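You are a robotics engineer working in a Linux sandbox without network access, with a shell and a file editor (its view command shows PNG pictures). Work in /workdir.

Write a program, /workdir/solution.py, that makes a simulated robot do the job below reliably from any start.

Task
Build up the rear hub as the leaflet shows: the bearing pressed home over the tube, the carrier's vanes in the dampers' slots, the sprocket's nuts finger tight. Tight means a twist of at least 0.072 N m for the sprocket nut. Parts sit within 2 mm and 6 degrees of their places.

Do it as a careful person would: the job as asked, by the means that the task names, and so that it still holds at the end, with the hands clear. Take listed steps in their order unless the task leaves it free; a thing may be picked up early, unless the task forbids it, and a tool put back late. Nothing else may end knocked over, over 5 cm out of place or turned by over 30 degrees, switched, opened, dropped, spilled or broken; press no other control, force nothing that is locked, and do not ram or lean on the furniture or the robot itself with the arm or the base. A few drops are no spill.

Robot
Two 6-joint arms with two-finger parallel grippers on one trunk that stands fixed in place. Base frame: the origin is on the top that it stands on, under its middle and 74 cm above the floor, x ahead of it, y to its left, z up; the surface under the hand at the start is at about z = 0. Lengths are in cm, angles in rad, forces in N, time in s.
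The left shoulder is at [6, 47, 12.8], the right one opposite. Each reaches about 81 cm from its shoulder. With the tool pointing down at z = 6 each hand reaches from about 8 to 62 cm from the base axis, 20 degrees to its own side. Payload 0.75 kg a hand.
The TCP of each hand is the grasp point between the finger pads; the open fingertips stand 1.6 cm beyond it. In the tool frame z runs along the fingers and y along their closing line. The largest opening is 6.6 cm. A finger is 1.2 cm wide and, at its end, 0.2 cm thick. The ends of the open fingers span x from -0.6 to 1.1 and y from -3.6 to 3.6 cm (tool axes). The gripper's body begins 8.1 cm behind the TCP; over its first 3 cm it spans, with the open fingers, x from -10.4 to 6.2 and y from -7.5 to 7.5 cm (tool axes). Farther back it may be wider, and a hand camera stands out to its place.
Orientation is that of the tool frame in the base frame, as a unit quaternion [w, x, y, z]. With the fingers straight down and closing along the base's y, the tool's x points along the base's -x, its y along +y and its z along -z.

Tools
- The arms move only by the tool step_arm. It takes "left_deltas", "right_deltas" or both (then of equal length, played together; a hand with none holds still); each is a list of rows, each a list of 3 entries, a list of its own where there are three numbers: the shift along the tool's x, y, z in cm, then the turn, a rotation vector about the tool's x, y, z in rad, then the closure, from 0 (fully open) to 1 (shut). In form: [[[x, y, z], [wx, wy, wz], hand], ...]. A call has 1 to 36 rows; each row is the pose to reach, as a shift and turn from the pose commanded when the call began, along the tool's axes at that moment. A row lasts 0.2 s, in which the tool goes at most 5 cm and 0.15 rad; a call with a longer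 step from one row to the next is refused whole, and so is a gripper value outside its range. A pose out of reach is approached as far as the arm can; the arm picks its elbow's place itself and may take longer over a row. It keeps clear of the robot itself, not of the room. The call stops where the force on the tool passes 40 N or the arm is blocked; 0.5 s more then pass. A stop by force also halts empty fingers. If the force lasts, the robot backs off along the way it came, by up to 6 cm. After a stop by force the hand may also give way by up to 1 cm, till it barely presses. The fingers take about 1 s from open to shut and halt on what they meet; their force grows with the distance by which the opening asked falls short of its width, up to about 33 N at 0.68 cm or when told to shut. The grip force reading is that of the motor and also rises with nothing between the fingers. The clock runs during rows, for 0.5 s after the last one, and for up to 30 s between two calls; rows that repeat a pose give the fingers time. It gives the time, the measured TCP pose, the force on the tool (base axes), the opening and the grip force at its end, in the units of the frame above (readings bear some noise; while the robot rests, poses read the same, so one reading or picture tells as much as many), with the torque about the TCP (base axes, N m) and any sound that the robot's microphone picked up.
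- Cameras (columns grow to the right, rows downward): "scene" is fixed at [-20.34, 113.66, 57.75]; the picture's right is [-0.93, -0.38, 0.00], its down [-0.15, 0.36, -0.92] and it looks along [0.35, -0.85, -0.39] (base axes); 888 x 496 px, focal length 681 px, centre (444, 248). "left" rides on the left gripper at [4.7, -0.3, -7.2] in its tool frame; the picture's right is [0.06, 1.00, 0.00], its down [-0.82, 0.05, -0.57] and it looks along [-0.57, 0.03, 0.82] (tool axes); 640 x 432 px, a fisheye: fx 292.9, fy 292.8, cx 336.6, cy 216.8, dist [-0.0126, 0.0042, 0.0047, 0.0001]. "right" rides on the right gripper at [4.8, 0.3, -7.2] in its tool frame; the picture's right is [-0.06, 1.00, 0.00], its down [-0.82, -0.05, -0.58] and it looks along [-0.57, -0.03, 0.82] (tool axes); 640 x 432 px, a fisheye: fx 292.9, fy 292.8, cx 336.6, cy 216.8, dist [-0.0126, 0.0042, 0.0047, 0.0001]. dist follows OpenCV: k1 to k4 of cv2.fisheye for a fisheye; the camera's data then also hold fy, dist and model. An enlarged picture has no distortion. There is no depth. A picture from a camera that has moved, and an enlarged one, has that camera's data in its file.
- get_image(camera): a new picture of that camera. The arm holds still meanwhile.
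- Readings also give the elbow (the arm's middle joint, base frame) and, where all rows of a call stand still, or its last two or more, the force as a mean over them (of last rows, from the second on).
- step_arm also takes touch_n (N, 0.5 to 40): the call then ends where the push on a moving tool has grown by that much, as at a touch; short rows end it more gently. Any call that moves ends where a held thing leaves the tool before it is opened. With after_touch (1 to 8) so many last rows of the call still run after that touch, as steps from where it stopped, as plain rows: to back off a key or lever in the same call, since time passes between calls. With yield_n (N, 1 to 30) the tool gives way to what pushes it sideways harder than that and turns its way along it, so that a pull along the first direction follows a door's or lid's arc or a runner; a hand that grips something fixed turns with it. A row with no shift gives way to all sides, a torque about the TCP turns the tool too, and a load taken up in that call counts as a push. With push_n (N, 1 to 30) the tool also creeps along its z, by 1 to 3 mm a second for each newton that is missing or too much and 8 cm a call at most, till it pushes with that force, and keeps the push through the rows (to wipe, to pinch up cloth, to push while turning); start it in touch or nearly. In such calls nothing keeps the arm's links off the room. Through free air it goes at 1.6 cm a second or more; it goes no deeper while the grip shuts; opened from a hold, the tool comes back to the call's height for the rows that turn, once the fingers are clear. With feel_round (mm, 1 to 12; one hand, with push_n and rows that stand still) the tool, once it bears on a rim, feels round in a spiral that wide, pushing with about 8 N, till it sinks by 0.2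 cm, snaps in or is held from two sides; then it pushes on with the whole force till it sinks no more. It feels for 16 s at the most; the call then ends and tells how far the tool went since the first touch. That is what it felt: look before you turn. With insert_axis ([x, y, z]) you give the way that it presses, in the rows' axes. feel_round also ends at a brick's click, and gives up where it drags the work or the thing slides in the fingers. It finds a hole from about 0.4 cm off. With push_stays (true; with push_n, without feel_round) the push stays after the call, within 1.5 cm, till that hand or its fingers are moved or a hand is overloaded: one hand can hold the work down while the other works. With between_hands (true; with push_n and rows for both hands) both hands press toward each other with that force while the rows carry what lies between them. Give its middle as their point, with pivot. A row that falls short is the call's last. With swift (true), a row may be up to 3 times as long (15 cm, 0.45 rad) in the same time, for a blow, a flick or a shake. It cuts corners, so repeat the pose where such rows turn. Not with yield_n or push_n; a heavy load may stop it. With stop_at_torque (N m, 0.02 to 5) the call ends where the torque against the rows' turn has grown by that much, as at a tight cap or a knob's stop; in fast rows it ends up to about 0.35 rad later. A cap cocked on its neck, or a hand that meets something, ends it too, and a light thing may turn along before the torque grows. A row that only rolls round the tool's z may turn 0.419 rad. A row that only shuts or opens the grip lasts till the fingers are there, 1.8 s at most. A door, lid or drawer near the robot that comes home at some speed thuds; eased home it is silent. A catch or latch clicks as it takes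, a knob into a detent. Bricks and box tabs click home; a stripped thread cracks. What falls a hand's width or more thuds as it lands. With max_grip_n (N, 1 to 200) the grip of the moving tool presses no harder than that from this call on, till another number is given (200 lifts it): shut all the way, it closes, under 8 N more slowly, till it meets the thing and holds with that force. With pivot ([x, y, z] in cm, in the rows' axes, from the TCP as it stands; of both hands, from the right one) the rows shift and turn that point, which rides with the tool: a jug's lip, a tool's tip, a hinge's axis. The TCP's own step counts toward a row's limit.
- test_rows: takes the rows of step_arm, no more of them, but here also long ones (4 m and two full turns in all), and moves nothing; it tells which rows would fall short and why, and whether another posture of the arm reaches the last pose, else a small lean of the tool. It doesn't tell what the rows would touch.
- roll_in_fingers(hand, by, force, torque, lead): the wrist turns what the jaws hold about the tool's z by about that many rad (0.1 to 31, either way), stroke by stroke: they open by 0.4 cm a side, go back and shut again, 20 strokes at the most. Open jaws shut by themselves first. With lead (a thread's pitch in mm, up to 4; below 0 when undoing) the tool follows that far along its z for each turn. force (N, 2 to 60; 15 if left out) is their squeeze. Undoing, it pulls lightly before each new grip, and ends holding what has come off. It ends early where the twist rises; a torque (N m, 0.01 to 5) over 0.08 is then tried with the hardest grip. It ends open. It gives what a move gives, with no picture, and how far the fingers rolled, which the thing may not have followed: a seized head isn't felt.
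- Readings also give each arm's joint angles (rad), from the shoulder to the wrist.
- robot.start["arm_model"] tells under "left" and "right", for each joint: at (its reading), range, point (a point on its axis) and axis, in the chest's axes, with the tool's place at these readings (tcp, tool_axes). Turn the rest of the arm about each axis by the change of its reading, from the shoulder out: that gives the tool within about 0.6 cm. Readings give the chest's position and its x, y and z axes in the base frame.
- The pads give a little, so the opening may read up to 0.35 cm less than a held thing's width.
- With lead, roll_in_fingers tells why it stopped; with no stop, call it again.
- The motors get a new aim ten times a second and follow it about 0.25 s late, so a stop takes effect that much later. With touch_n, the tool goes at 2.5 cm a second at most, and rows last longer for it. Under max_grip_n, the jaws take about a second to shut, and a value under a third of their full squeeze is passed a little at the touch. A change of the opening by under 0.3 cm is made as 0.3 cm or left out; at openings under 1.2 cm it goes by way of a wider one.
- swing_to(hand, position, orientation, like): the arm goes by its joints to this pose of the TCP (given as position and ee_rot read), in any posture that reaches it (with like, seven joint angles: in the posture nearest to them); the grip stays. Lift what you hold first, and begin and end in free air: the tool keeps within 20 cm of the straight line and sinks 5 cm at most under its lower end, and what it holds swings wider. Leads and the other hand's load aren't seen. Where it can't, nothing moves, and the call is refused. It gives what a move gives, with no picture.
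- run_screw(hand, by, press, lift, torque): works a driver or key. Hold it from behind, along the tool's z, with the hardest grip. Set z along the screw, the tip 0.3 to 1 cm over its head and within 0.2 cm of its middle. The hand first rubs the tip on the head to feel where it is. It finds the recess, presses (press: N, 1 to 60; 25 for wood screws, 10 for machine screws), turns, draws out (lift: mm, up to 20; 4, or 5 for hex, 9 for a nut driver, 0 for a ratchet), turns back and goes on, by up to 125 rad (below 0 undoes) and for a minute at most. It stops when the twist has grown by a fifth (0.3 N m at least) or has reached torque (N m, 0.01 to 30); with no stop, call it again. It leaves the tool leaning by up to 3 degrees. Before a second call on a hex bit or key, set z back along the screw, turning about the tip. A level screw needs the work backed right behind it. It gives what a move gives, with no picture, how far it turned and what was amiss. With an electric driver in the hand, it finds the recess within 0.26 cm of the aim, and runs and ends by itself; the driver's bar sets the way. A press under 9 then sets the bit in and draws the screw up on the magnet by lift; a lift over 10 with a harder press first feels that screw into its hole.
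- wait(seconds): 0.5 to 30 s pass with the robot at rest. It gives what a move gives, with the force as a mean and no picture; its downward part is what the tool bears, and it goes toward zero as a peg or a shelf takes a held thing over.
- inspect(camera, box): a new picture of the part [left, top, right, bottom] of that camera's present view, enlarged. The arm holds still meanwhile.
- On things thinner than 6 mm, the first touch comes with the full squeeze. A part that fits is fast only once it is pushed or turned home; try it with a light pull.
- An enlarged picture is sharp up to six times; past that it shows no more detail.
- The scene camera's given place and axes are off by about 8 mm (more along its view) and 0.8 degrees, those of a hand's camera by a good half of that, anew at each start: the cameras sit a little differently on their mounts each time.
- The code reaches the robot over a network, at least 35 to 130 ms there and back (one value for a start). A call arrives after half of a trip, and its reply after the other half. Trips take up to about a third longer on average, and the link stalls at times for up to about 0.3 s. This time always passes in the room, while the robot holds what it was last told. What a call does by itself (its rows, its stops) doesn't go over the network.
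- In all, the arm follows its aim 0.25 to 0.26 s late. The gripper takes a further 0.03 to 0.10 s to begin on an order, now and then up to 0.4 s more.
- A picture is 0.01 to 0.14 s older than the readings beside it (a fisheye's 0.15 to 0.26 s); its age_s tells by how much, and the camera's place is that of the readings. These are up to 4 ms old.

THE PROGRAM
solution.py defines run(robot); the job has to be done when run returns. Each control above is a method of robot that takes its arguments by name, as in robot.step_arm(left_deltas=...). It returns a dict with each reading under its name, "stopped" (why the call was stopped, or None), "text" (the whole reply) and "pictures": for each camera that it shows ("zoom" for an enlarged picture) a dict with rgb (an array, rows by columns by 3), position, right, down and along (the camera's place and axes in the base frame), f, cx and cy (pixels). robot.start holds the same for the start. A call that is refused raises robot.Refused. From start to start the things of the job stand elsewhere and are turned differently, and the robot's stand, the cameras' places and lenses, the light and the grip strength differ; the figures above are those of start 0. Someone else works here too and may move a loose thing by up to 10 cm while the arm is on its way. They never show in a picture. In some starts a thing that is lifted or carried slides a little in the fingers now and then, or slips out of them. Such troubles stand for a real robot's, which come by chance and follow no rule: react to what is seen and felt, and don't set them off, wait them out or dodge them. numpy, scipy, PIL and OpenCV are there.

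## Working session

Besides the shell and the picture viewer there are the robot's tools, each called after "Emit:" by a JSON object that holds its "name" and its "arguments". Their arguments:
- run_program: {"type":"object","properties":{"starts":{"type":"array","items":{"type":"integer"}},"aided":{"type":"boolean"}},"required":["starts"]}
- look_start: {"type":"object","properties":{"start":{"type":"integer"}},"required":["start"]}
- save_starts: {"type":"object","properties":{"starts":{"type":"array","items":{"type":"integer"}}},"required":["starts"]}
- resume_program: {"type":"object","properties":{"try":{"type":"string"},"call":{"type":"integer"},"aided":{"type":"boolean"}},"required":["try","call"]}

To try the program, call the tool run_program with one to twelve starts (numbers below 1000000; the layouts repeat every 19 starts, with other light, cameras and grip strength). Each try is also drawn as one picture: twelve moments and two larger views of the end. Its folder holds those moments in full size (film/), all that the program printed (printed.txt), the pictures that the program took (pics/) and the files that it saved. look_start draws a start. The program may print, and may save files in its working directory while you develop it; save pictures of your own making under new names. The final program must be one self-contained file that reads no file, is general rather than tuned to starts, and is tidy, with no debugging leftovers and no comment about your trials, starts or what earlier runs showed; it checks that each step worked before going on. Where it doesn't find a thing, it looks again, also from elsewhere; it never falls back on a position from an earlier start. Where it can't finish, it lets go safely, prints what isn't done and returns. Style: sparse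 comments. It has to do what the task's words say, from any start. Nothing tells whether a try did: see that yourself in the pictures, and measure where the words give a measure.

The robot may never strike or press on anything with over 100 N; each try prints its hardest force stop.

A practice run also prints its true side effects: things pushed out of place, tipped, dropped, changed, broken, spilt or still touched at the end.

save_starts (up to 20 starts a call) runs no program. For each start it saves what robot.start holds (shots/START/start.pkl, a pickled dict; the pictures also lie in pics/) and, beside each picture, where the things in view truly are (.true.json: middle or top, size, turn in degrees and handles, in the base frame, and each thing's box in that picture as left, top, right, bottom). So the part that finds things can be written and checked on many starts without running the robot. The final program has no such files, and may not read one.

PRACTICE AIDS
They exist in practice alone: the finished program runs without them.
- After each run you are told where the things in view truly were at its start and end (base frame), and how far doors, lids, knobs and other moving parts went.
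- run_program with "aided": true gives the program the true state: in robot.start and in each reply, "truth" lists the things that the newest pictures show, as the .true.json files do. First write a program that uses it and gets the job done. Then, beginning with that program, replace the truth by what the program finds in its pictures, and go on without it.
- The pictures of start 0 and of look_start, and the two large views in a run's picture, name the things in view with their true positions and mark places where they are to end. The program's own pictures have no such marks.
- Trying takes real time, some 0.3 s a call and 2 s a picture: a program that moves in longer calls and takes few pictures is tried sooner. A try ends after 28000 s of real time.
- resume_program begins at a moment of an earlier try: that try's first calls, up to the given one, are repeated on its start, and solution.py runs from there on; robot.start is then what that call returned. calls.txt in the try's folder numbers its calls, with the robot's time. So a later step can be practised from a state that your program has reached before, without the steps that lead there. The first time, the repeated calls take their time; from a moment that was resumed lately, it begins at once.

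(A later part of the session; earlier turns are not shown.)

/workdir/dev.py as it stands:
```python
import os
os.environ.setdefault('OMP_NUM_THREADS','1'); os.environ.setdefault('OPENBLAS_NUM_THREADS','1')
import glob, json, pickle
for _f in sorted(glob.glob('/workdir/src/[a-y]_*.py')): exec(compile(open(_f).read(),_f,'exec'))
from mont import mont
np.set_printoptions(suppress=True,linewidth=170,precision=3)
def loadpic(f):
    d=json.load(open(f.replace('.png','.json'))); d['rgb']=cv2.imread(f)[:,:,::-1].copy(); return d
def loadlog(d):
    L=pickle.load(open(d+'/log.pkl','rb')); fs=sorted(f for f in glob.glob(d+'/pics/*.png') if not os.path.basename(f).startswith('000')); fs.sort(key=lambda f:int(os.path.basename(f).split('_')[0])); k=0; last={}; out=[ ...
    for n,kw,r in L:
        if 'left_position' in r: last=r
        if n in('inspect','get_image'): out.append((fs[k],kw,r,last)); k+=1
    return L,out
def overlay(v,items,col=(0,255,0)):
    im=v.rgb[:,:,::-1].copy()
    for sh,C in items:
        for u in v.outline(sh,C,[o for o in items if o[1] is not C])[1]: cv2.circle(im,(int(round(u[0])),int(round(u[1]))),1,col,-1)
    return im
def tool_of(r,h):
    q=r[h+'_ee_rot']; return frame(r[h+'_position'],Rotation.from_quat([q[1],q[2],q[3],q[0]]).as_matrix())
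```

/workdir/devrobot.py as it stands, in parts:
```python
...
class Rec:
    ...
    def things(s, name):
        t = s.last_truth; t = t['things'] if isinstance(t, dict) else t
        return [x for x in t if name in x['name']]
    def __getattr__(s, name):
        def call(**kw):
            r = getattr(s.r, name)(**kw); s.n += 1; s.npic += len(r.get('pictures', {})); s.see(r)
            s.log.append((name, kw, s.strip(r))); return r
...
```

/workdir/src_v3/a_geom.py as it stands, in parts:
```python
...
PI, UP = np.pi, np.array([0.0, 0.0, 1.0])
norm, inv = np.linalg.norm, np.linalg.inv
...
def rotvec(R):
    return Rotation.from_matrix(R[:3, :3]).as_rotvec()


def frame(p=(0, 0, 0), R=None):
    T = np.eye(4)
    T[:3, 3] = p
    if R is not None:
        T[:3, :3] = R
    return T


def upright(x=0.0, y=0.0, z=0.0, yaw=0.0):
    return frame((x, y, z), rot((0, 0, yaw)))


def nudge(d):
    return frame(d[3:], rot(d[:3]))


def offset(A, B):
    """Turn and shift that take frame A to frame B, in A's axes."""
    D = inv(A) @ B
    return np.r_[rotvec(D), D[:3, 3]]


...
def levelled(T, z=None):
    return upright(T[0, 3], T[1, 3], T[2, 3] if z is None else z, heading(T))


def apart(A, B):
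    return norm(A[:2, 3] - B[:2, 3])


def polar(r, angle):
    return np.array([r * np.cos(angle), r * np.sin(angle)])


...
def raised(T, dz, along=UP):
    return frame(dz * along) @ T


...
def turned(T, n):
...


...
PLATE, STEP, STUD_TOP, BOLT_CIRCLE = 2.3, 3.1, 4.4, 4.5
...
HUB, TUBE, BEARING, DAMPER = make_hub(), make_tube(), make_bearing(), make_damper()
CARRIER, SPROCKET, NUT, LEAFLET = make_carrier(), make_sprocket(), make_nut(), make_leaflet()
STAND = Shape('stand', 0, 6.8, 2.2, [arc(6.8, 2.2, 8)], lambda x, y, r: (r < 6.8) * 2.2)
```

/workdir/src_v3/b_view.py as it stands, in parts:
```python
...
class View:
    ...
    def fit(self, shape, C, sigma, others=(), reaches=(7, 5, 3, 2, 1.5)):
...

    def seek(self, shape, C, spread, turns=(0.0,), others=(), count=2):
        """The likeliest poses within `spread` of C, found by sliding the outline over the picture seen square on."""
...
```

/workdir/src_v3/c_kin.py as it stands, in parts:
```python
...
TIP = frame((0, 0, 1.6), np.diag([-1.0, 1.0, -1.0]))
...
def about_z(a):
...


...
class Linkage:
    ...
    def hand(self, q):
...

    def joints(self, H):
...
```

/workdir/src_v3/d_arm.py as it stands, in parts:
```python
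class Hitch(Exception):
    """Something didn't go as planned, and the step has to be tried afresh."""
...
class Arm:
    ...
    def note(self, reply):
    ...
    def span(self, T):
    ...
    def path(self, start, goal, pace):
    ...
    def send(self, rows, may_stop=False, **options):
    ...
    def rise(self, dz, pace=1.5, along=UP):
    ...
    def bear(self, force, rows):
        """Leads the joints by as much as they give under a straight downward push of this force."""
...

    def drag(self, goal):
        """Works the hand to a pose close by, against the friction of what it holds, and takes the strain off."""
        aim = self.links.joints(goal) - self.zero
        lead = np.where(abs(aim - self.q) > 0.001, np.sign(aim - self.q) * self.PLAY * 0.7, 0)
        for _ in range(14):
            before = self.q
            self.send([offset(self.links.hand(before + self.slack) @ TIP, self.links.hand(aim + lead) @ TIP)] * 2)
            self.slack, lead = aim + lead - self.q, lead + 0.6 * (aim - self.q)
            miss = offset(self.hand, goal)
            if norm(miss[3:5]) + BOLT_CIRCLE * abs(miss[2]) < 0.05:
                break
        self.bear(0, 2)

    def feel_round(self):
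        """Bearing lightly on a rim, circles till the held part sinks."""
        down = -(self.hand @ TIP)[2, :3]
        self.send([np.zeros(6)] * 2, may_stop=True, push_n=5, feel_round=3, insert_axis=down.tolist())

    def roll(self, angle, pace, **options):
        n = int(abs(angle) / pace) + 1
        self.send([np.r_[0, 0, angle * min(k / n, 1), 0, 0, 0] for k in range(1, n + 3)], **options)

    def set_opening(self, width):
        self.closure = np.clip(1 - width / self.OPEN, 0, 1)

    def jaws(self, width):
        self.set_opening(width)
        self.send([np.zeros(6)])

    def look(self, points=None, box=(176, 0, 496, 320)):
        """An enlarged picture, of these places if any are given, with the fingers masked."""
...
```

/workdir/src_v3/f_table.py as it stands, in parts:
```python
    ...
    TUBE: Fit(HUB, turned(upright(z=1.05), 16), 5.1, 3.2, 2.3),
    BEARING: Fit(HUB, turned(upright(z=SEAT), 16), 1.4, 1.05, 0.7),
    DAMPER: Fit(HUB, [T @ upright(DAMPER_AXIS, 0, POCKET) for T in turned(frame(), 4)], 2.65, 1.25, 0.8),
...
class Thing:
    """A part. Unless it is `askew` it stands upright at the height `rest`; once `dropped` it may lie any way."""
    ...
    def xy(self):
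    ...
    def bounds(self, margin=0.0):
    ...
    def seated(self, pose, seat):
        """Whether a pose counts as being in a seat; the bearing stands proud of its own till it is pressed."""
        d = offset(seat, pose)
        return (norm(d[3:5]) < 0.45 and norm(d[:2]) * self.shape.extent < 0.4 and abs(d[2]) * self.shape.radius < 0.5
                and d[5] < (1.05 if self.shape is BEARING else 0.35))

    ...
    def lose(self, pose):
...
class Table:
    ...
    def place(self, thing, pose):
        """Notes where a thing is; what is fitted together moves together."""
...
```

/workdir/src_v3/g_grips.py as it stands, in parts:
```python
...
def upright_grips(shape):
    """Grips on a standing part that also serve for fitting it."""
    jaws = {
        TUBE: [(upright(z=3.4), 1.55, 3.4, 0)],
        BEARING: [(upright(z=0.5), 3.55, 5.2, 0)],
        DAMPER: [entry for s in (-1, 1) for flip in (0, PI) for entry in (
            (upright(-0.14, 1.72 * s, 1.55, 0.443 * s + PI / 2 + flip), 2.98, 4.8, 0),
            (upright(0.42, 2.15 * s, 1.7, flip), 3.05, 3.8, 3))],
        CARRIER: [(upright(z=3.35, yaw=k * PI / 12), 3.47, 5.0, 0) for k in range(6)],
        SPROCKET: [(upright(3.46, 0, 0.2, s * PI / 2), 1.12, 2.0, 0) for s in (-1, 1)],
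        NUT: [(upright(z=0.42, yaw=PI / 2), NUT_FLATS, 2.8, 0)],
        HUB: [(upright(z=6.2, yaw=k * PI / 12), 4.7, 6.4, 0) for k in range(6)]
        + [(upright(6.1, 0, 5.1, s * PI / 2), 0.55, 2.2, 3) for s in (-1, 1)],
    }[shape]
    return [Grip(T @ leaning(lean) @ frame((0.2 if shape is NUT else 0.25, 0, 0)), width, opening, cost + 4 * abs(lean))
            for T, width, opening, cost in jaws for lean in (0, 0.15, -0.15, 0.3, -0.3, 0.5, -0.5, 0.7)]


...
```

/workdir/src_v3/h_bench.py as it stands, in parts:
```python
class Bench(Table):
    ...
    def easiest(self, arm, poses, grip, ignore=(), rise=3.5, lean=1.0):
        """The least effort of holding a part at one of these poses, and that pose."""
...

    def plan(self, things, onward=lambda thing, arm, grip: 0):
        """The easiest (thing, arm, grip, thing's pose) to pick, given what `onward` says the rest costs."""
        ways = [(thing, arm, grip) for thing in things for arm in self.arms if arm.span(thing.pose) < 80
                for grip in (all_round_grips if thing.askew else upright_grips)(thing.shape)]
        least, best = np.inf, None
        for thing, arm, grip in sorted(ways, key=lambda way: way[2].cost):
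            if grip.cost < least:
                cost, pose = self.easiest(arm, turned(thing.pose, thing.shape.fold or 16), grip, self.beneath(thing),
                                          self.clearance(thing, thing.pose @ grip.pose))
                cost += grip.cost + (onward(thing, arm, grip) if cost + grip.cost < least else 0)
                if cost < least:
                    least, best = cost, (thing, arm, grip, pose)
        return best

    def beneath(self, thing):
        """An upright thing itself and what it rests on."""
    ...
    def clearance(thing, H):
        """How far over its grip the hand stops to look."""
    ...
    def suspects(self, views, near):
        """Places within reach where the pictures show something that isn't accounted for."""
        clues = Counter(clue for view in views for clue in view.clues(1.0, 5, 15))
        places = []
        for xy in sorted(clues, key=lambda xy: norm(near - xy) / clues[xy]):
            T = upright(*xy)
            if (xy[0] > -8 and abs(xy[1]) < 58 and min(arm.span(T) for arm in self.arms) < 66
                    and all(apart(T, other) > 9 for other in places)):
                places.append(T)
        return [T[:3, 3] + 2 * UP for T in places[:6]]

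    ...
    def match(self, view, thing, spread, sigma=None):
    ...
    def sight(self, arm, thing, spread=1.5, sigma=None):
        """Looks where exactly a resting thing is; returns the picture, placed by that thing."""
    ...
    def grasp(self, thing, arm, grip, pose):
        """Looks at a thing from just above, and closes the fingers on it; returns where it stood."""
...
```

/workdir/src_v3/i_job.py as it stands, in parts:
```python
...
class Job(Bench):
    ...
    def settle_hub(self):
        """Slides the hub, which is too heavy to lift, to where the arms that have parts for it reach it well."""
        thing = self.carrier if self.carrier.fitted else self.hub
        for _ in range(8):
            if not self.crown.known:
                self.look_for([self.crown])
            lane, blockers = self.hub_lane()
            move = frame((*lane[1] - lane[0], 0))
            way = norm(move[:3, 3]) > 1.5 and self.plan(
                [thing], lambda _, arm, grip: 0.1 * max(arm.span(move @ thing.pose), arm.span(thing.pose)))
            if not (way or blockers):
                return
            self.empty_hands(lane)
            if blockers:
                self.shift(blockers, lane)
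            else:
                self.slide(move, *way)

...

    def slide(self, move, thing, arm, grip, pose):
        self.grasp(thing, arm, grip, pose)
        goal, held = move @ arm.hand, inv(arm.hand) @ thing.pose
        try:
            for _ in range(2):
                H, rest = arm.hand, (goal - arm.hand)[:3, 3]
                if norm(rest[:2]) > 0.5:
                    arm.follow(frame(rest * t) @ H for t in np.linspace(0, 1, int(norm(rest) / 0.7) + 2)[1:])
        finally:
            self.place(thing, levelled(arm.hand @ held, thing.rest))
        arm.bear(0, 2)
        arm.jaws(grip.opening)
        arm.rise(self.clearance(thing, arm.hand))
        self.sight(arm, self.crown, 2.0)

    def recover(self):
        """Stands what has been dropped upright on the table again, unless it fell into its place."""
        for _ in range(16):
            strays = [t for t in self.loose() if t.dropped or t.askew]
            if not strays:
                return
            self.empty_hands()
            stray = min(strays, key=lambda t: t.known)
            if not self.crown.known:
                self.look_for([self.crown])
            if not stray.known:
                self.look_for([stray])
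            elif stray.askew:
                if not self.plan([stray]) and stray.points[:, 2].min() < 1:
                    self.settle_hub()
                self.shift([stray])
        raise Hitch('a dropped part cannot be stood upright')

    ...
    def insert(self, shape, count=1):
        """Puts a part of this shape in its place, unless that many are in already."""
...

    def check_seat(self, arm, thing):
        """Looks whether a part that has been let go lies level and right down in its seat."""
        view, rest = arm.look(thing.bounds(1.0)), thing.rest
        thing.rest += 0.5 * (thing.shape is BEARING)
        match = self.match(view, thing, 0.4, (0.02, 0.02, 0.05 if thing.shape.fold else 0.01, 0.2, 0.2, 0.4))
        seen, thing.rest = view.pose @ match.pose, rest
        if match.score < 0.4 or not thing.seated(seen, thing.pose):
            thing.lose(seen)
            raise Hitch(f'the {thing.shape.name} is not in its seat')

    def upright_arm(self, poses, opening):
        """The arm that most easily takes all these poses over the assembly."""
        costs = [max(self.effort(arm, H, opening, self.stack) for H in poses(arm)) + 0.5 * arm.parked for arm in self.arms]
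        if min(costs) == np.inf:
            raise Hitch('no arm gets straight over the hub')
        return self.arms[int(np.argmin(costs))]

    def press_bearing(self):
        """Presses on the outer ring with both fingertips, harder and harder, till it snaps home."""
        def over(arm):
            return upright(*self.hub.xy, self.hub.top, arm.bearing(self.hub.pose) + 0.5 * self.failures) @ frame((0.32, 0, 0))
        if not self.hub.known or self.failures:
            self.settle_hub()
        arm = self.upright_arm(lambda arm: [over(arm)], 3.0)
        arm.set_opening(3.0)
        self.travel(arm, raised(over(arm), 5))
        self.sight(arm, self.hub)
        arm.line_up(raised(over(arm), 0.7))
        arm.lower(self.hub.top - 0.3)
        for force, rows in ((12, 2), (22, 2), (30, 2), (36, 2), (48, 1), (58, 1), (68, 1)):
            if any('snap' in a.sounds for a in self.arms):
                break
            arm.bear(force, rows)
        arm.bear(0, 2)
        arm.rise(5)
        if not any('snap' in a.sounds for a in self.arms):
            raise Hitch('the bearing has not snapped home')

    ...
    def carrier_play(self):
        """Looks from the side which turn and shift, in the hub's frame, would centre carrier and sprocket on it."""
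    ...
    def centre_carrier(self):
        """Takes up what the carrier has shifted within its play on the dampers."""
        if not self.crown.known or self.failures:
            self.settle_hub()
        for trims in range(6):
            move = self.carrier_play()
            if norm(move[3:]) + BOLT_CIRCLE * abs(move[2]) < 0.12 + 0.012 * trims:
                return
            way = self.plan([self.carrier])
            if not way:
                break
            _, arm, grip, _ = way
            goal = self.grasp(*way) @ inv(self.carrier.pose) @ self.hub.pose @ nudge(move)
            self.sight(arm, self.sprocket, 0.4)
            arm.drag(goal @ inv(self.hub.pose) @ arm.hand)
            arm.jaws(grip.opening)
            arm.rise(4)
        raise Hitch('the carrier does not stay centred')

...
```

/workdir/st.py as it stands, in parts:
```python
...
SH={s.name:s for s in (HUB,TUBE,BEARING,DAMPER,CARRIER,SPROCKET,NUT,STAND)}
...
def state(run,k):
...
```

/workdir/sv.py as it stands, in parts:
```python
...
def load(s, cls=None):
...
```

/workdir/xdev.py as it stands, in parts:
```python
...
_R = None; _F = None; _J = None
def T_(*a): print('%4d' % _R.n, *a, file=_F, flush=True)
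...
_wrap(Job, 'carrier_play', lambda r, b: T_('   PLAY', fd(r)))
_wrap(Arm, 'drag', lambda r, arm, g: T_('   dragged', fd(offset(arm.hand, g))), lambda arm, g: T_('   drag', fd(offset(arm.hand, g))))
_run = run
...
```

```bash
cd /workdir && grep -i refus runs/031_start232/calls.txt | head -3 | cut -c1-250; cat > tmp/s1.py <<'E'
import sys; sys.path.insert(0,'/workdir')
from st import *
import glob
for f in sorted(glob.glob('tmp/seat_*.pkl')):
    for n,v,name,P,st in pickle.load(open(f,'rb')):
        sh=SH[name]
        if sh not in (DAMPER,BEARING,TUBE): continue
        C=inv(v.pose)@P; cov=[(SH[k],inv(v.pose)@T) for k,T in st]
        r=max((v.fit(sh,D,(.005,.005,.04 if sh.fold else .01,.2,.2,.12),cov) for D in [C]+v.seek(sh,C,.4,(-.05,0,.05) if sh.fold else (0,),cov)),key=lambda m:m.score)
        alts=[v.fit(sh,C@nudge((*polar(a,b),0,0,0,.6*a*sh.radius)),(.05,.05,.04,.25,.25,.25),cov,(12,8,5,3,2,1.5)) for a in (.15,.3) for b in np.arange(8)*PI/4]
        a=max(alts,key=lambda m:m.score); d=offset(C,a.pose)
        print(f[-7:-4],n,name,'%.2f z%.2f | alt %.2f tilt %.0f z %.2f'%(r.score,offset(C,r.pose)[5],a.score,np.degrees(norm(d[:2])),d[5]))
E
python3 tmp/s1.py | sort -k3,3 -k4,4
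```

```text
232 242 bearing 0.33 z0.38 | alt 0.66 tilt 9 z 0.68
233 245 bearing 0.71 z0.16 | alt 0.72 tilt 1 z 0.16
230 293 bearing 0.76 z0.13 | alt 0.76 tilt 0 z 0.14
229 183 bearing 0.77 z0.10 | alt 0.77 tilt 0 z 0.10
229 248 damper 0.40 z-0.01 | alt 0.71 tilt 14 z 0.54
229 316 damper 0.51 z0.14 | alt 0.62 tilt 7 z 0.28
230 441 damper 0.55 z0.26 | alt 0.63 tilt 6 z 0.22
233 449 damper 0.55 z0.24 | alt 0.63 tilt 6 z 0.30
233 418 damper 0.56 z0.03 | alt 0.56 tilt 4 z 0.23
229 344 damper 0.57 z-0.04 | alt 0.66 tilt 4 z -0.03
233 309 damper 0.58 z-0.15 | alt 0.68 tilt 4 z 0.02
229 370 damper 0.62 z-0.12 | alt 0.62 tilt 4 z 0.03
230 362 damper 0.64 z-0.18 | alt 0.73 tilt 2 z -0.22
233 392 damper 0.66 z-0.20 | alt 0.73 tilt 2 z -0.15
230 394 damper 0.70 z-0.19 | alt 0.73 tilt 1 z -0.23
229 221 damper 0.72 z-0.14 | alt 0.73 tilt 2 z -0.16
230 333 damper 0.75 z-0.15 | alt 0.59 tilt 4 z 0.51
233 206 tube 0.67 z0.40 | alt 0.23 tilt 17 z 0.23
230 269 tube 0.70 z0.33 | alt 0.19 tilt 7 z -0.33
229 134 tube 0.78 z0.38 | alt 0.17 tilt 11 z -0.06
232 204 tube 0.86 z0.41 | alt 0.17 tilt 8 z 0.53
```

```bash
cd /workdir && sed -n 253,259p runs/031_start232/calls.txt | cut -c1-200; python3 - <<'E'
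from st import *
j=state('031_start232',3); L=pickle.load(open('runs/031_start232/log.pkl','rb')); arm=j.arms[0]; arm.note(L[254][2]); print(L[254][2]['text'][:600]); print(L[254][1], L[253][1])
q=arm.q; tip=arm.links.hand(q)[2,3]
levers = np.array([tip - arm.links.hand(q + 1e-4 * e)[2, 3] for e in np.eye(6)]) * 100
print(levers, offset(arm.links.hand(q)@TIP,arm.links.hand(q+58*levers/arm.STIFFNESS)@TIP))
E
```

```text
253 403.8 s step_arm
254 404.9 s step_arm
255 406.2 s step_arm
256 408.2 s step_arm
257 408.4 s inspect
258 409.3 s step_arm
259 411.1 s step_arm
clock: 404.9
left_position: [23.17, -0.84, 9.1]
left_ee_rot: [0.005, 0.559, 0.829, 0.025]
left_contact_force: [-0.1, -1.3, 3.7]
left_mean force: [1.22, -3.1, 38.18]
left_moment: [0.05, -0.03, 0.03]
left_width: 3.02
left_grasp_force: 0.9
left_joint angles: [1.244, 0.593, 0.0, 1.154, -0.045, 1.415, 0.065]
left_elbow: [13.0, 26.42, 34.3]
right_position: [27.41, -47.39, 25.51]
right_ee_rot: [-0.023, -0.016, 1.0, -0.013]
right_contact_force: [-0.4, -0.8, -1.2]
right_mean force: [0.4, -1.24, 0.33]
right_moment: [0.0, 0.0, 0.0]
right_width: 3.79
right_grasp_force: 0.1
right_joint angles: [0.007, -0.4
{'left_deltas': [[[0.39149351682149014, -0.03868602452989833, 1.232125733092488], [-0.0001353159089447325, 0.027280841358734292, 0.0026969877255777295], 0.5454545454545454], [[0.39149351682149014, -0.03868602452989833, 1.232125733092488], [-0.0001353159089447325, 0.027280841358734292, 0.0026969877255777295], 0.5454545454545454], [[0.39149351682149014, -0.03868602452989833, 1.232125733092488], [-0.0001353159089447325, 0.027280841358734292, 0.0026969877255777295], 0.5454545454545454]]} {'left_deltas': [[[0.09848332700203954, -0.011269048413751648, 0.3058480285873122], [8.681754048739279e-05, 0.006159796145869581, 0.000256878170263664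], 0.5454545454545454], [[0.19921470002412178, -0.022382476097973836, 0.6107850083360553], [0.00017473003181795713, 0.012319748767861065, 0.0005089245070105956], 0.5454545454545454], [[0.19921470002412178, -0.022382476097973836, 0.6107850083360553], [0.00017473003181795713, 0.012319748767861065, 0.0005089245070105956], 0.5454545454545454], [[0.19921470002412178, -0.022382476097973836, 0.6107850083360553], [0.00017473003181795713, 0.012319748767861065, 0.0005089245070105956], 0.5454545454545454]]}
[ 0.     0.508  0.291 -0.01  -0.005  0.   ] [-0.003  0.144  0.005  2.199 -0.252  5.835]
```

```bash
cd /workdir && python3 - <<'E'
def sub(p,*pairs):
    s=open(p).read()
    for a,b in pairs:
        assert s.count(a)==1,(p,a,s.count(a))
        s=s.replace(a,b)
    open(p,'w').write(s)
s=open('src/i_job.py').read()
a=s.index('    def check_seat(self'); b=s.index('    def upright_arm(')
a2=s.index('    def slide(self'); b2=s.index('    def recover(self')
sub('src/i_job.py',(s[a:b],'''    def check_seat(self, arm, thing):
        """Looks whether a part that has been let go lies down in its seat, and not cocked on its edge."""
        shape, view = thing.shape, arm.look(thing.bounds(1.0))
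        C, covers = inv(view.pose) @ thing.pose, self.covers(view, thing)
        level = self.match(view, thing, 0.4, (0.005, 0.005, 0.04, 0.2, 0.2, 0.12))
        cocked = [view.fit(shape, C @ nudge((*polar(lean, k * PI / 4), 0, 0, 0, 0.6 * lean * shape.radius)),
                           (0.05, 0.05, 0.04, 0.25, 0.25, 0.25), covers, (12, 8, 5, 3, 2, 1.5))
                  for lean in (0.1, 0.2, 0.3) for k in range(8)]
        if level.score < max(0.42, max(m.score for m in cocked) - 0.18) or offset(C, level.pose)[5] > 0.65:
            thing.lose(thing.pose)
            raise Hitch(f'the {shape.name} is not in its seat')

'''),
(s[a2:b2],'''    def slide(self, move, thing, arm, grip, pose):
        self.grasp(thing, arm, grip, pose)
        held = inv(arm.hand) @ thing.pose
        try:
            arm.drag(move @ arm.hand, 0.5)
        finally:
            self.place(thing, levelled(arm.hand @ held, thing.rest))
        arm.jaws(grip.opening)
        arm.rise(self.clearance(thing, arm.hand))
        self.sight(arm, self.crown, 2.5)

'''),
('(48, 1), (58, 1), (68, 1)','(48, 1), (58, 2), (68, 2)'),
('''0.1 * max(arm.span(move @ thing.pose), arm.span(thing.pose)))''','''0.1 * max(arm.span(move @ thing.pose), arm.span(thing.pose)), move[:3, 3])'''),
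('arm.drag(goal @ inv(self.hub.pose) @ arm.hand)','arm.drag(goal @ inv(self.hub.pose) @ arm.hand, 0.05)'),
('< 0.12 + 0.012 * trims','< 0.135 + 0.008 * trims'))
s=open('src/d_arm.py').read()
a=s.index('    def drag(self'); b=s.index('    def feel_round(')
sub('src/d_arm.py',(s[a:b],'''    def drag(self, goal, within):
        """Works the hand level to a pose, against the friction of what it holds; then takes the strain off."""
        for _ in range(int(1.6 / within)):
            H = self.hand
            shift, turn = (goal - H)[:3, 3] * (1, 1, 0), rotvec(goal @ inv(H))[2]
            if norm(shift) + BOLT_CIRCLE * abs(turn) < within:
                break
            poses = [frame(H[:3, 3] + t * shift, about_z(t * turn) @ H[:3, :3])
                     for t in np.linspace(0, 1, min(int(norm(shift) / 0.7) + 2, 35))[1:]]
            aims = [self.links.joints(P) - self.zero + self.slack for P in poses + poses[-1:]]
            origin = self.links.hand(self.q + self.slack) @ TIP
            self.send([offset(origin, self.links.hand(aim) @ TIP) for aim in aims])
            self.slack = aims[-1] - self.q
        self.bear(0, 3)

'''))
sub('src/h_bench.py',('''    def plan(self, things, onward=lambda thing, arm, grip: 0):
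        """The easiest (thing, arm, grip, thing's pose) to pick, given what `onward` says the rest costs."""''',
'''    def plan(self, things, onward=lambda thing, arm, grip: 0, push=0 * UP):
        """The easiest (thing, arm, grip, thing's pose) to pick, given what `onward` says the rest costs.

        For a push, one finger has to be behind the thing."""'''),
('''                cost, pose = self.easiest(arm, turned(thing.pose, thing.shape.fold or 16), grip, self.beneath(thing),
                                          self.clearance(thing, thing.pose @ grip.pose))''',
'''                poses = [P for P in turned(thing.pose, thing.shape.fold or 16)
                         if abs((P @ grip.pose)[:3, 1] @ push) >= 0.87 * norm(push)]
                cost, pose = self.easiest(arm, poses, grip, self.beneath(thing), self.clearance(thing, thing.pose @ grip.pose))'''),
('''if (xy[0] > -8 and abs(xy[1]) < 58 and''','''if (xy[0] > -3 and abs(xy[1]) < 58 and norm(xy) > 6 and'''))
sub('src/g_grips.py',('BEARING: [(upright(z=0.5), 3.55, 5.2, 0)]','BEARING: [(upright(z=0.62), 3.55, 5.2, 0)]'))
sub('src/f_table.py',('16), 1.4, 1.05, 0.7)','16), 1.4, 0.87, 0.45)'),
('''        """Whether a pose counts as being in a seat; the bearing stands proud of its own till it is pressed."""
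''',''),
('''        return (norm(d[3:5]) < 0.45 and norm(d[:2]) * self.shape.extent < 0.4 and abs(d[2]) * self.shape.radius < 0.5
                and d[5] < (1.05 if self.shape is BEARING else 0.35))''',
'''        return norm(d[3:5]) < 0.45 and norm(d[:2]) * self.shape.extent < 0.42 and abs(d[2]) * self.shape.radius < 0.5 and d[5] < 0.4'''))
sub('xdev.py',("lambda r, arm, g: T_('   dragged'","lambda r, arm, g, w: T_('   dragged'"),("lambda arm, g: T_('   drag'","lambda arm, g, w: T_('   drag'"))
sub('devrobot.py',("            r = getattr(s.r, name)(**kw); s.n","            try: r = getattr(s.r, name)(**kw)\n            except s.Refused as e: T_('!! HITCH refused', str(e)[:200]); raise\n            s.n"))
E
cat > sub.py <<'E'
def sub(p,*pairs):
    s=open('/workdir/'+p).read()
    for a,b in pairs:
        assert s.count(a)==1,(p,a,s.count(a))
        s=s.replace(a,b)
    open('/workdir/'+p,'w').write(s)
def between(p,a,b):
    s=open('/workdir/'+p).read(); i=s.index(a); return s[i:s.index(b,i)]
E
cat > xres.py <<'E'

# ---- resume (dev only)
def resumed(robot, run, k):
    SH = {s.name: s for s in (HUB, TUBE, BEARING, DAMPER, CARRIER, SPROCKET, NUT, STAND)}
    now = robot.start; st = _pk.load(open('/workdir/runs/%s/log.pkl' % run, 'rb'))[0][2]
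    st['pictures'] = {c: dict(p, rgb=np.zeros((432, 640, 3), np.uint8)) for c, p in st['pictures'].items()}
    robot.start = st; job = Job(robot); S = _pk.loads(_pk.load(open('/workdir/runs/%s/states.pkl' % run, 'rb'))[k][1]); job.leaflet = S['leaflet']
    for a, d in zip(job.arms, S['arms']): a.__dict__.update(d); a.finger_matches = [1]
    job.things = []
    for d in S['things']:
        t = Thing(SH[d['shape']]); t.__dict__.update({k: v for k, v in d.items() if k != 'shape'}); job.things.append(t)
    job.hub, job.carrier, job.sprocket = job.things[:3]
    return job
E
cat > x12.py <<'E'

def _exp(robot):
    job = resumed(robot, '031_start230', 14); rng = np.random.default_rng(1)
    move = job.carrier_play()
    for k in range(12):
        variant = k % 3
        want = np.r_[0, 0, rng.uniform(-.015, .015), polar(0.08, rng.uniform(0, 6.3)), 0] if norm(move[3:]) > .1 else np.r_[0, 0, rng.uniform(-.015, .015), polar(0.17, rng.uniform(0, 6.3)), 0]
        try:
            way = job.plan([job.carrier]); _, arm, grip, _ = way
            goal = job.grasp(*way) @ inv(job.carrier.pose) @ job.hub.pose @ nudge(move - want)
            job.sight(arm, job.sprocket, 0.4); n = _R.n
            G = goal @ inv(job.hub.pose) @ arm.hand
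            if variant == 1: arm.bear(-4, 2)
            if variant == 2: arm.bear(0, 2)
            arm.drag(G, 0.05); n = _R.n - n
            job.sight(arm, job.sprocket, 0.4); a = offset(goal, job.hub.pose)
            arm.jaws(grip.opening); arm.rise(4)
            new = job.carrier_play()
            print('var', variant, 'n', n, 'asked', (move - want)[2:5].round(3), 'held err', a[2:5].round(3), 'err', (want - new)[2:5].round(3)); move = new
        except Hitch as e: print(e)
_run = _exp
E
./mk.sh devrobot.py xdev.py xres.py x12.py
```

```text
(no output)
```

Emit:
{"name": "resume_program", "arguments": {"try": "031_start230", "call": 822, "aided": true}}

```text
start 230: the program ran to its end; ended at 1793 s after 389 calls; force stops 0; side effects: none; picture: runs/032_start230/film.png
truly, at the start (base frame, cm): rear wheel hub middle [30.7, -7.5, 3.5], turned -89.0 degrees; distance tube middle [40.2, -21.7, 2.4], turned 91.0 degrees; rubber damper middle [13.8, 1.3, 1.2], turned -133.0 degrees; rubber damper middle [6.7, -14.9, 1.2], turned 125.0 degrees; rubber damper middle [31.7, -27.0, 1.2], turned 114.0 degrees; rubber damper middle [43.7, -15.1, 1.2], turned -17.0 degrees; sprocket carrier middle [50.5, -38.1, 2.3], turned -155.0 degrees; rear sprocket middle [34.5, 21.0, 2.5], turned -90.0 degrees; wheel bearing middle [14.1, 10.5, 0.6], turned 68.0 degrees; sprocket nut middle [39.9, 7.5, 0.5], turned 57.0 degrees; sprocket nut middle [33.4, 7.9, 0.5], turned 147.0 degrees; sprocket nut middle [47.6, 1.0, 0.5], turned -96.0 degrees; sprocket nut middle [8.2, 24.8, 0.5], turned 106.0 degrees; leaflet middle [61.7, 4.4, 13.3], turned -87.0 degrees
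truly, at the end (base frame, cm): rear wheel hub middle [21.2, -0.9, 3.5], turned -88.0 degrees; distance tube middle [21.3, -0.9, 3.4], turned 101.0 degrees; rubber damper middle [17.4, -1.1, 5.8], turned -178.0 degrees; rubber damper middle [21.3, -4.9, 5.8], turned -88.0 degrees; rubber damper middle [21.0, 2.8, 5.8], turned 92.0 degrees; rubber damper middle [25.1, -0.9, 5.8], turned 2.0 degrees; sprocket carrier middle [21.2, -1.0, 7.7], turned -88.0 degrees; rear sprocket middle [21.2, -1.0, 8.0], turned -178.0 degrees; wheel bearing middle [21.2, -0.9, 6.5], turned 70.0 degrees; sprocket nut middle [24.3, 2.3, 8.8], turned 48.0 degrees; sprocket nut middle [17.9, 2.1, 8.8], turned 70.0 degrees; sprocket nut middle [24.5, -4.1, 8.8], turned -16.0 degrees; sprocket nut middle [18.1, -4.3, 8.8], turned 121.0 degrees; leaflet middle [61.7, 4.4, 13.3], turned -87.0 degrees
var 0 n 5 asked [ 0.011 -0.214  0.035] held err [ 0.002 -0.008 -0.039] err [ 0.003 -0.112 -0.054]
var 1 n 3 asked [0.008 0.113 0.055] held err [-0.004  0.031 -0.048] err [-0.009  0.145 -0.111]
var 2 n 2 asked [0.004 0.002 0.051] held err [-0.003  0.008 -0.013] err [-0.003 -0.003 -0.05 ]
var 0 n 6 asked [-0.012 -0.001  0.044] held err [0.006 0.002 0.036] err [ 0.007 -0.009  0.024]
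var 1 n 8 asked [ 0.001 -0.226 -0.01 ] held err [-0.001 -0.037 -0.01 ] err [-0.002  0.002 -0.038]
var 2 n 25 asked [-0.004  0.243  0.087] held err [-0.016 -0.095 -0.013] err [-0.002 -0.219  0.054]
var 0 n 23 asked [0.014 0.122 0.003] held err [-0.01   0.056  0.054] err [-0.014  0.079  0.073]
var 1 n 31 asked [ 0.015  0.018 -0.173] held err [-0.005  0.097 -0.009] err [-0.018 -0.004  0.075]
var 2 n 34 asked [ 0.023  0.068 -0.149] held err [-0.003 -0.095  0.106] err [-0.005 -0.302  0.219]
var 0 n 25 asked [ 0.003  0.169 -0.202] held err [ 0.01  -0.003  0.122] err [ 0.01  -0.007  0.141]
var 1 n 6 asked [-0.027  0.034 -0.228] held err [0.    0.044 0.022] err [-0.     0.023  0.042]
var 2 n 16 asked [ 0.008 -0.136  0.133] held err [-0.019 -0.02  -0.038] err [-0.015  0.075 -0.062]
calls 389 hitches 0
```

```bash
cd /workdir && python3 - <<'E'
from sub import *
sub('src/d_arm.py',('''against the friction of what it holds; then takes the strain off."""''','''against the friction of what it grips, and lets go."""'''),
('''            self.slack = aims[-1] - self.q
        self.bear(0, 3)
''','''            self.slack = aims[-1] - self.q
        before = self.q
        self.jaws(self.grip.opening)
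        self.slack += before - self.q
        self.bear(0, 3)
'''))
sub('src/i_job.py',('''            self.place(thing, levelled(arm.hand @ held, thing.rest))
        arm.jaws(grip.opening)
''','''            self.place(thing, levelled(arm.hand @ held, thing.rest))
'''),('''0.05)
            arm.jaws(grip.opening)
''','''0.05)
'''))
E
cat > x12.py <<'E'

def _exp(robot):
    job = resumed(robot, '031_start230', 14); rng = np.random.default_rng(2)
    move = job.carrier_play()
    for k in range(21):
        variant = k % 3
        want = np.r_[0, 0, rng.uniform(-.01, .01), polar(0.05, rng.uniform(0, 6.3)), 0] if norm(move[3:]) > .1 else np.r_[0, 0, rng.uniform(-.015, .015), polar(0.15, rng.uniform(0, 6.3)), 0]
        try:
            way = variant == 1 and job.plan([job.carrier], push=job.hub.pose[:3, :3] @ (move - want)[3:]) or job.plan([job.carrier]); _, arm, grip, _ = way
            goal = job.grasp(*way) @ inv(job.carrier.pose) @ job.hub.pose @ nudge(move - want)
            job.sight(arm, job.sprocket, 0.4); n = _R.n
            G = goal @ inv(job.hub.pose) @ arm.hand
            if variant == 2:
                arm.bear(-7, 3); arm.slack = arm.slack * 0
                for _ in range(3):
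                    arm.move(raised(G, 0.25), pace=0.5)
                    if apart(G, arm.hand) < 0.05: break
                f = arm.push; z = arm.height - G[2, 3]
                arm.move(G, pace=0.5); arm.jaws(grip.opening)
            else: f = z = 0; arm.drag(G, 0.05)
            n = _R.n - n
            arm.rise(4)
            new = job.carrier_play()
            print('var', variant, 'n', n, 'asked', (move - want)[2:5].round(2), 'err %.2f %.2f' % (norm((want - new)[3:]), 4.5 * abs((want - new)[2])), '%.1f %.2f' % (f, z)); move = new
        except Hitch as e: print(e)
_run = _exp
E
./mk.sh devrobot.py xdev.py xres.py x12.py
```

```text
(no output)
```

Emit:
{"name": "resume_program", "arguments": {"try": "031_start230", "call": 822, "aided": true}}

```text
start 230: the program ran to its end; ended at 2157 s after 700 calls; force stops 1, the hardest at 40 N; side effects: none; picture: runs/033_start230/film.png
truly, at the start (base frame, cm): rear wheel hub middle [30.7, -7.5, 3.5], turned -89.0 degrees; distance tube middle [40.2, -21.7, 2.4], turned 91.0 degrees; rubber damper middle [13.8, 1.3, 1.2], turned -133.0 degrees; rubber damper middle [6.7, -14.9, 1.2], turned 125.0 degrees; rubber damper middle [31.7, -27.0, 1.2], turned 114.0 degrees; rubber damper middle [43.7, -15.1, 1.2], turned -17.0 degrees; sprocket carrier middle [50.5, -38.1, 2.3], turned -155.0 degrees; rear sprocket middle [34.5, 21.0, 2.5], turned -90.0 degrees; wheel bearing middle [14.1, 10.5, 0.6], turned 68.0 degrees; sprocket nut middle [39.9, 7.5, 0.5], turned 57.0 degrees; sprocket nut middle [33.4, 7.9, 0.5], turned 147.0 degrees; sprocket nut middle [47.6, 1.0, 0.5], turned -96.0 degrees; sprocket nut middle [8.2, 24.8, 0.5], turned 106.0 degrees; leaflet middle [61.7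, 4.4, 13.3], turned -87.0 degrees
truly, at the end (base frame, cm): rear wheel hub middle [20.4, -0.8, 3.5], turned -91.0 degrees; sprocket carrier middle [20.5, -0.8, 7.7], turned -92.0 degrees; rear sprocket middle [20.5, -0.8, 8.0], turned 178.0 degrees; wheel bearing middle [20.4, -0.8, 6.5], turned 67.0 degrees; sprocket nut middle [23.7, 2.3, 8.8], turned 22.0 degrees; sprocket nut middle [17.4, 2.4, 8.8], turned 49.0 degrees; sprocket nut middle [23.5, -4.1, 8.8], turned -32.0 degrees; sprocket nut middle [17.2, -3.9, 8.8], turned 110.0 degrees; leaflet middle [61.7, 4.4, 13.3], turned -87.0 degrees
var 0 n 31 asked [ 0.02 -0.12 -0.04] err 0.04 0.04 0.0 0.00
var 1 n 19 asked [-0.01 -0.17 -0.  ] err 0.02 0.00 0.0 0.00
var 2 n 6 asked [0.01 0.12 0.15] err 0.03 0.00 -10.2 0.07
stopped in row 2 (left hand): the force on the tool passed its limit at 40 N (the readings are from after the stop); the commanded pose is now the measured one
var 1 n 34 asked [0.01 0.06 0.1 ] err 0.01 0.00 0.0 0.00
var 2 n 6 asked [-0.01 -0.1  -0.17] err 0.08 0.00 -11.0 0.03
var 0 n 6 asked [0.   0.03 0.16] err 0.00 0.01 0.0 0.00
var 1 n 25 asked [0.   0.08 0.07] err 0.07 0.03 0.0 0.00
var 2 n 4 asked [-0.   -0.02 -0.1 ] err 0.03 0.00 -9.3 0.02
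var 0 n 19 asked [ 0.01 -0.11 -0.19] err 0.22 0.09 0.0 0.00
var 1 n 23 asked [-0.02  0.19 -0.07] err 0.01 0.01 0.0 0.00
var 2 n 4 asked [-0.01 -0.15  0.03] err 0.09 0.03 -10.5 0.17
var 0 n 26 asked [ 0.02 -0.12 -0.05] err 0.02 0.09 0.0 0.00
var 1 n 34 asked [-0.02  0.07  0.13] err 0.04 0.02 0.0 0.00
var 2 n 5 asked [ 0.01 -0.06 -0.19] err 0.05 0.04 -8.3 -0.02
var 0 n 30 asked [-0.01 -0.09  0.18] err 0.04 0.06 0.0 0.00
var 1 n 34 asked [ 0.    0.04 -0.07] err 0.07 0.04 0.0 0.00
var 2 n 6 asked [ 0.01  0.09 -0.13] err 0.07 0.01 -8.7 0.13
var 0 n 34 asked [ 0.   -0.14  0.07] err 0.17 0.06 0.0 0.00
var 1 n 34 asked [-0.02  0.17 -0.02] err 0.12 0.06 0.0 0.00
var 2 n 6 asked [-0.01 -0.13  0.03] err 0.05 0.00 -11.1 0.26
calls 700 hitches 1
```

```bash
cd /workdir && python3 - <<'E'
from sub import *
sub('src/d_arm.py',(between('src/d_arm.py','    def drag(self','    def feel_round('),'''    def drag(self, goal):
        """Works the hand level to a place, against the friction of what it grips, and lets go."""
        for _ in range(3):
            H = self.hand
            rest = (goal - H)[:3, 3] * (1, 1, 0)
            if norm(rest) < 0.5:
                break
            parts = np.linspace(0, 1, min(int(norm(rest) / 0.7) + 2, 35))
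            aims = [self.links.joints(frame(t * rest) @ H) - self.zero + self.slack for t in (*parts[1:], 1)]
            origin = self.links.hand(self.q + self.slack) @ TIP
            self.send([offset(origin, self.links.hand(aim) @ TIP) for aim in aims])
            self.slack = aims[-1] - self.q
        before = self.q
        self.jaws(self.grip.opening)
        self.slack += before - self.q
        self.bear(0, 3)

    def ease(self, goal):
        """Takes the weight of what the hand grips, sets it down at a pose close by, and lets go."""
        self.bear(-6.5, 3)
        self.slack = np.zeros(6)
        for _ in range(3):
            self.move(raised(goal, 0.22), pace=0.5)
            if apart(goal, self.hand) < 0.05:
                break
        self.move(goal, pace=0.5)
        self.jaws(self.grip.opening)

'''))
sub('src/i_job.py',('arm.drag(move @ arm.hand, 0.5)','arm.drag(move @ arm.hand)'),('arm.drag(goal @ inv(self.hub.pose) @ arm.hand, 0.05)','arm.ease(goal @ inv(self.hub.pose) @ arm.hand)'),
('''            _, arm, grip, _ = way
            goal = self.grasp(*way) @''','''            arm, goal = way[1], self.grasp(*way) @'''))
sub('xdev.py',("lambda r, arm, g, w: T_('   dragged'","lambda r, arm, g: T_('   dragged'"),("lambda arm, g, w: T_('   drag'","lambda arm, g: T_('   drag'"))
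E
sed -i 's/^_wrap(Job, .carrier_play.*/&\n_wrap(Job, "check_seat", None, lambda *a: None)/' xdev.py; sed -i '/"check_seat", None/d' xdev.py
cat > sm.sh <<'E'
#!/bin/bash
# sm.sh RUNNO: hitches per start
for d in runs/$1_start*; do echo "== ${d#runs/} $(grep -c . $d/calls.txt) calls; $(grep -i 'not done' $d/printed.txt | cut -c1-200)"; grep -E "HITCH|FIND|PLAY" $d/trace.txt | sed 's/!! HITCH//; s/; the commanded.*//; s/(the readings.*//; s/  */ /g' | cut -c1-110 | head -${2:-25}; done
E
chmod +x sm.sh; ./mk.sh devrobot.py xdev.py
```

```text
(no output)
```

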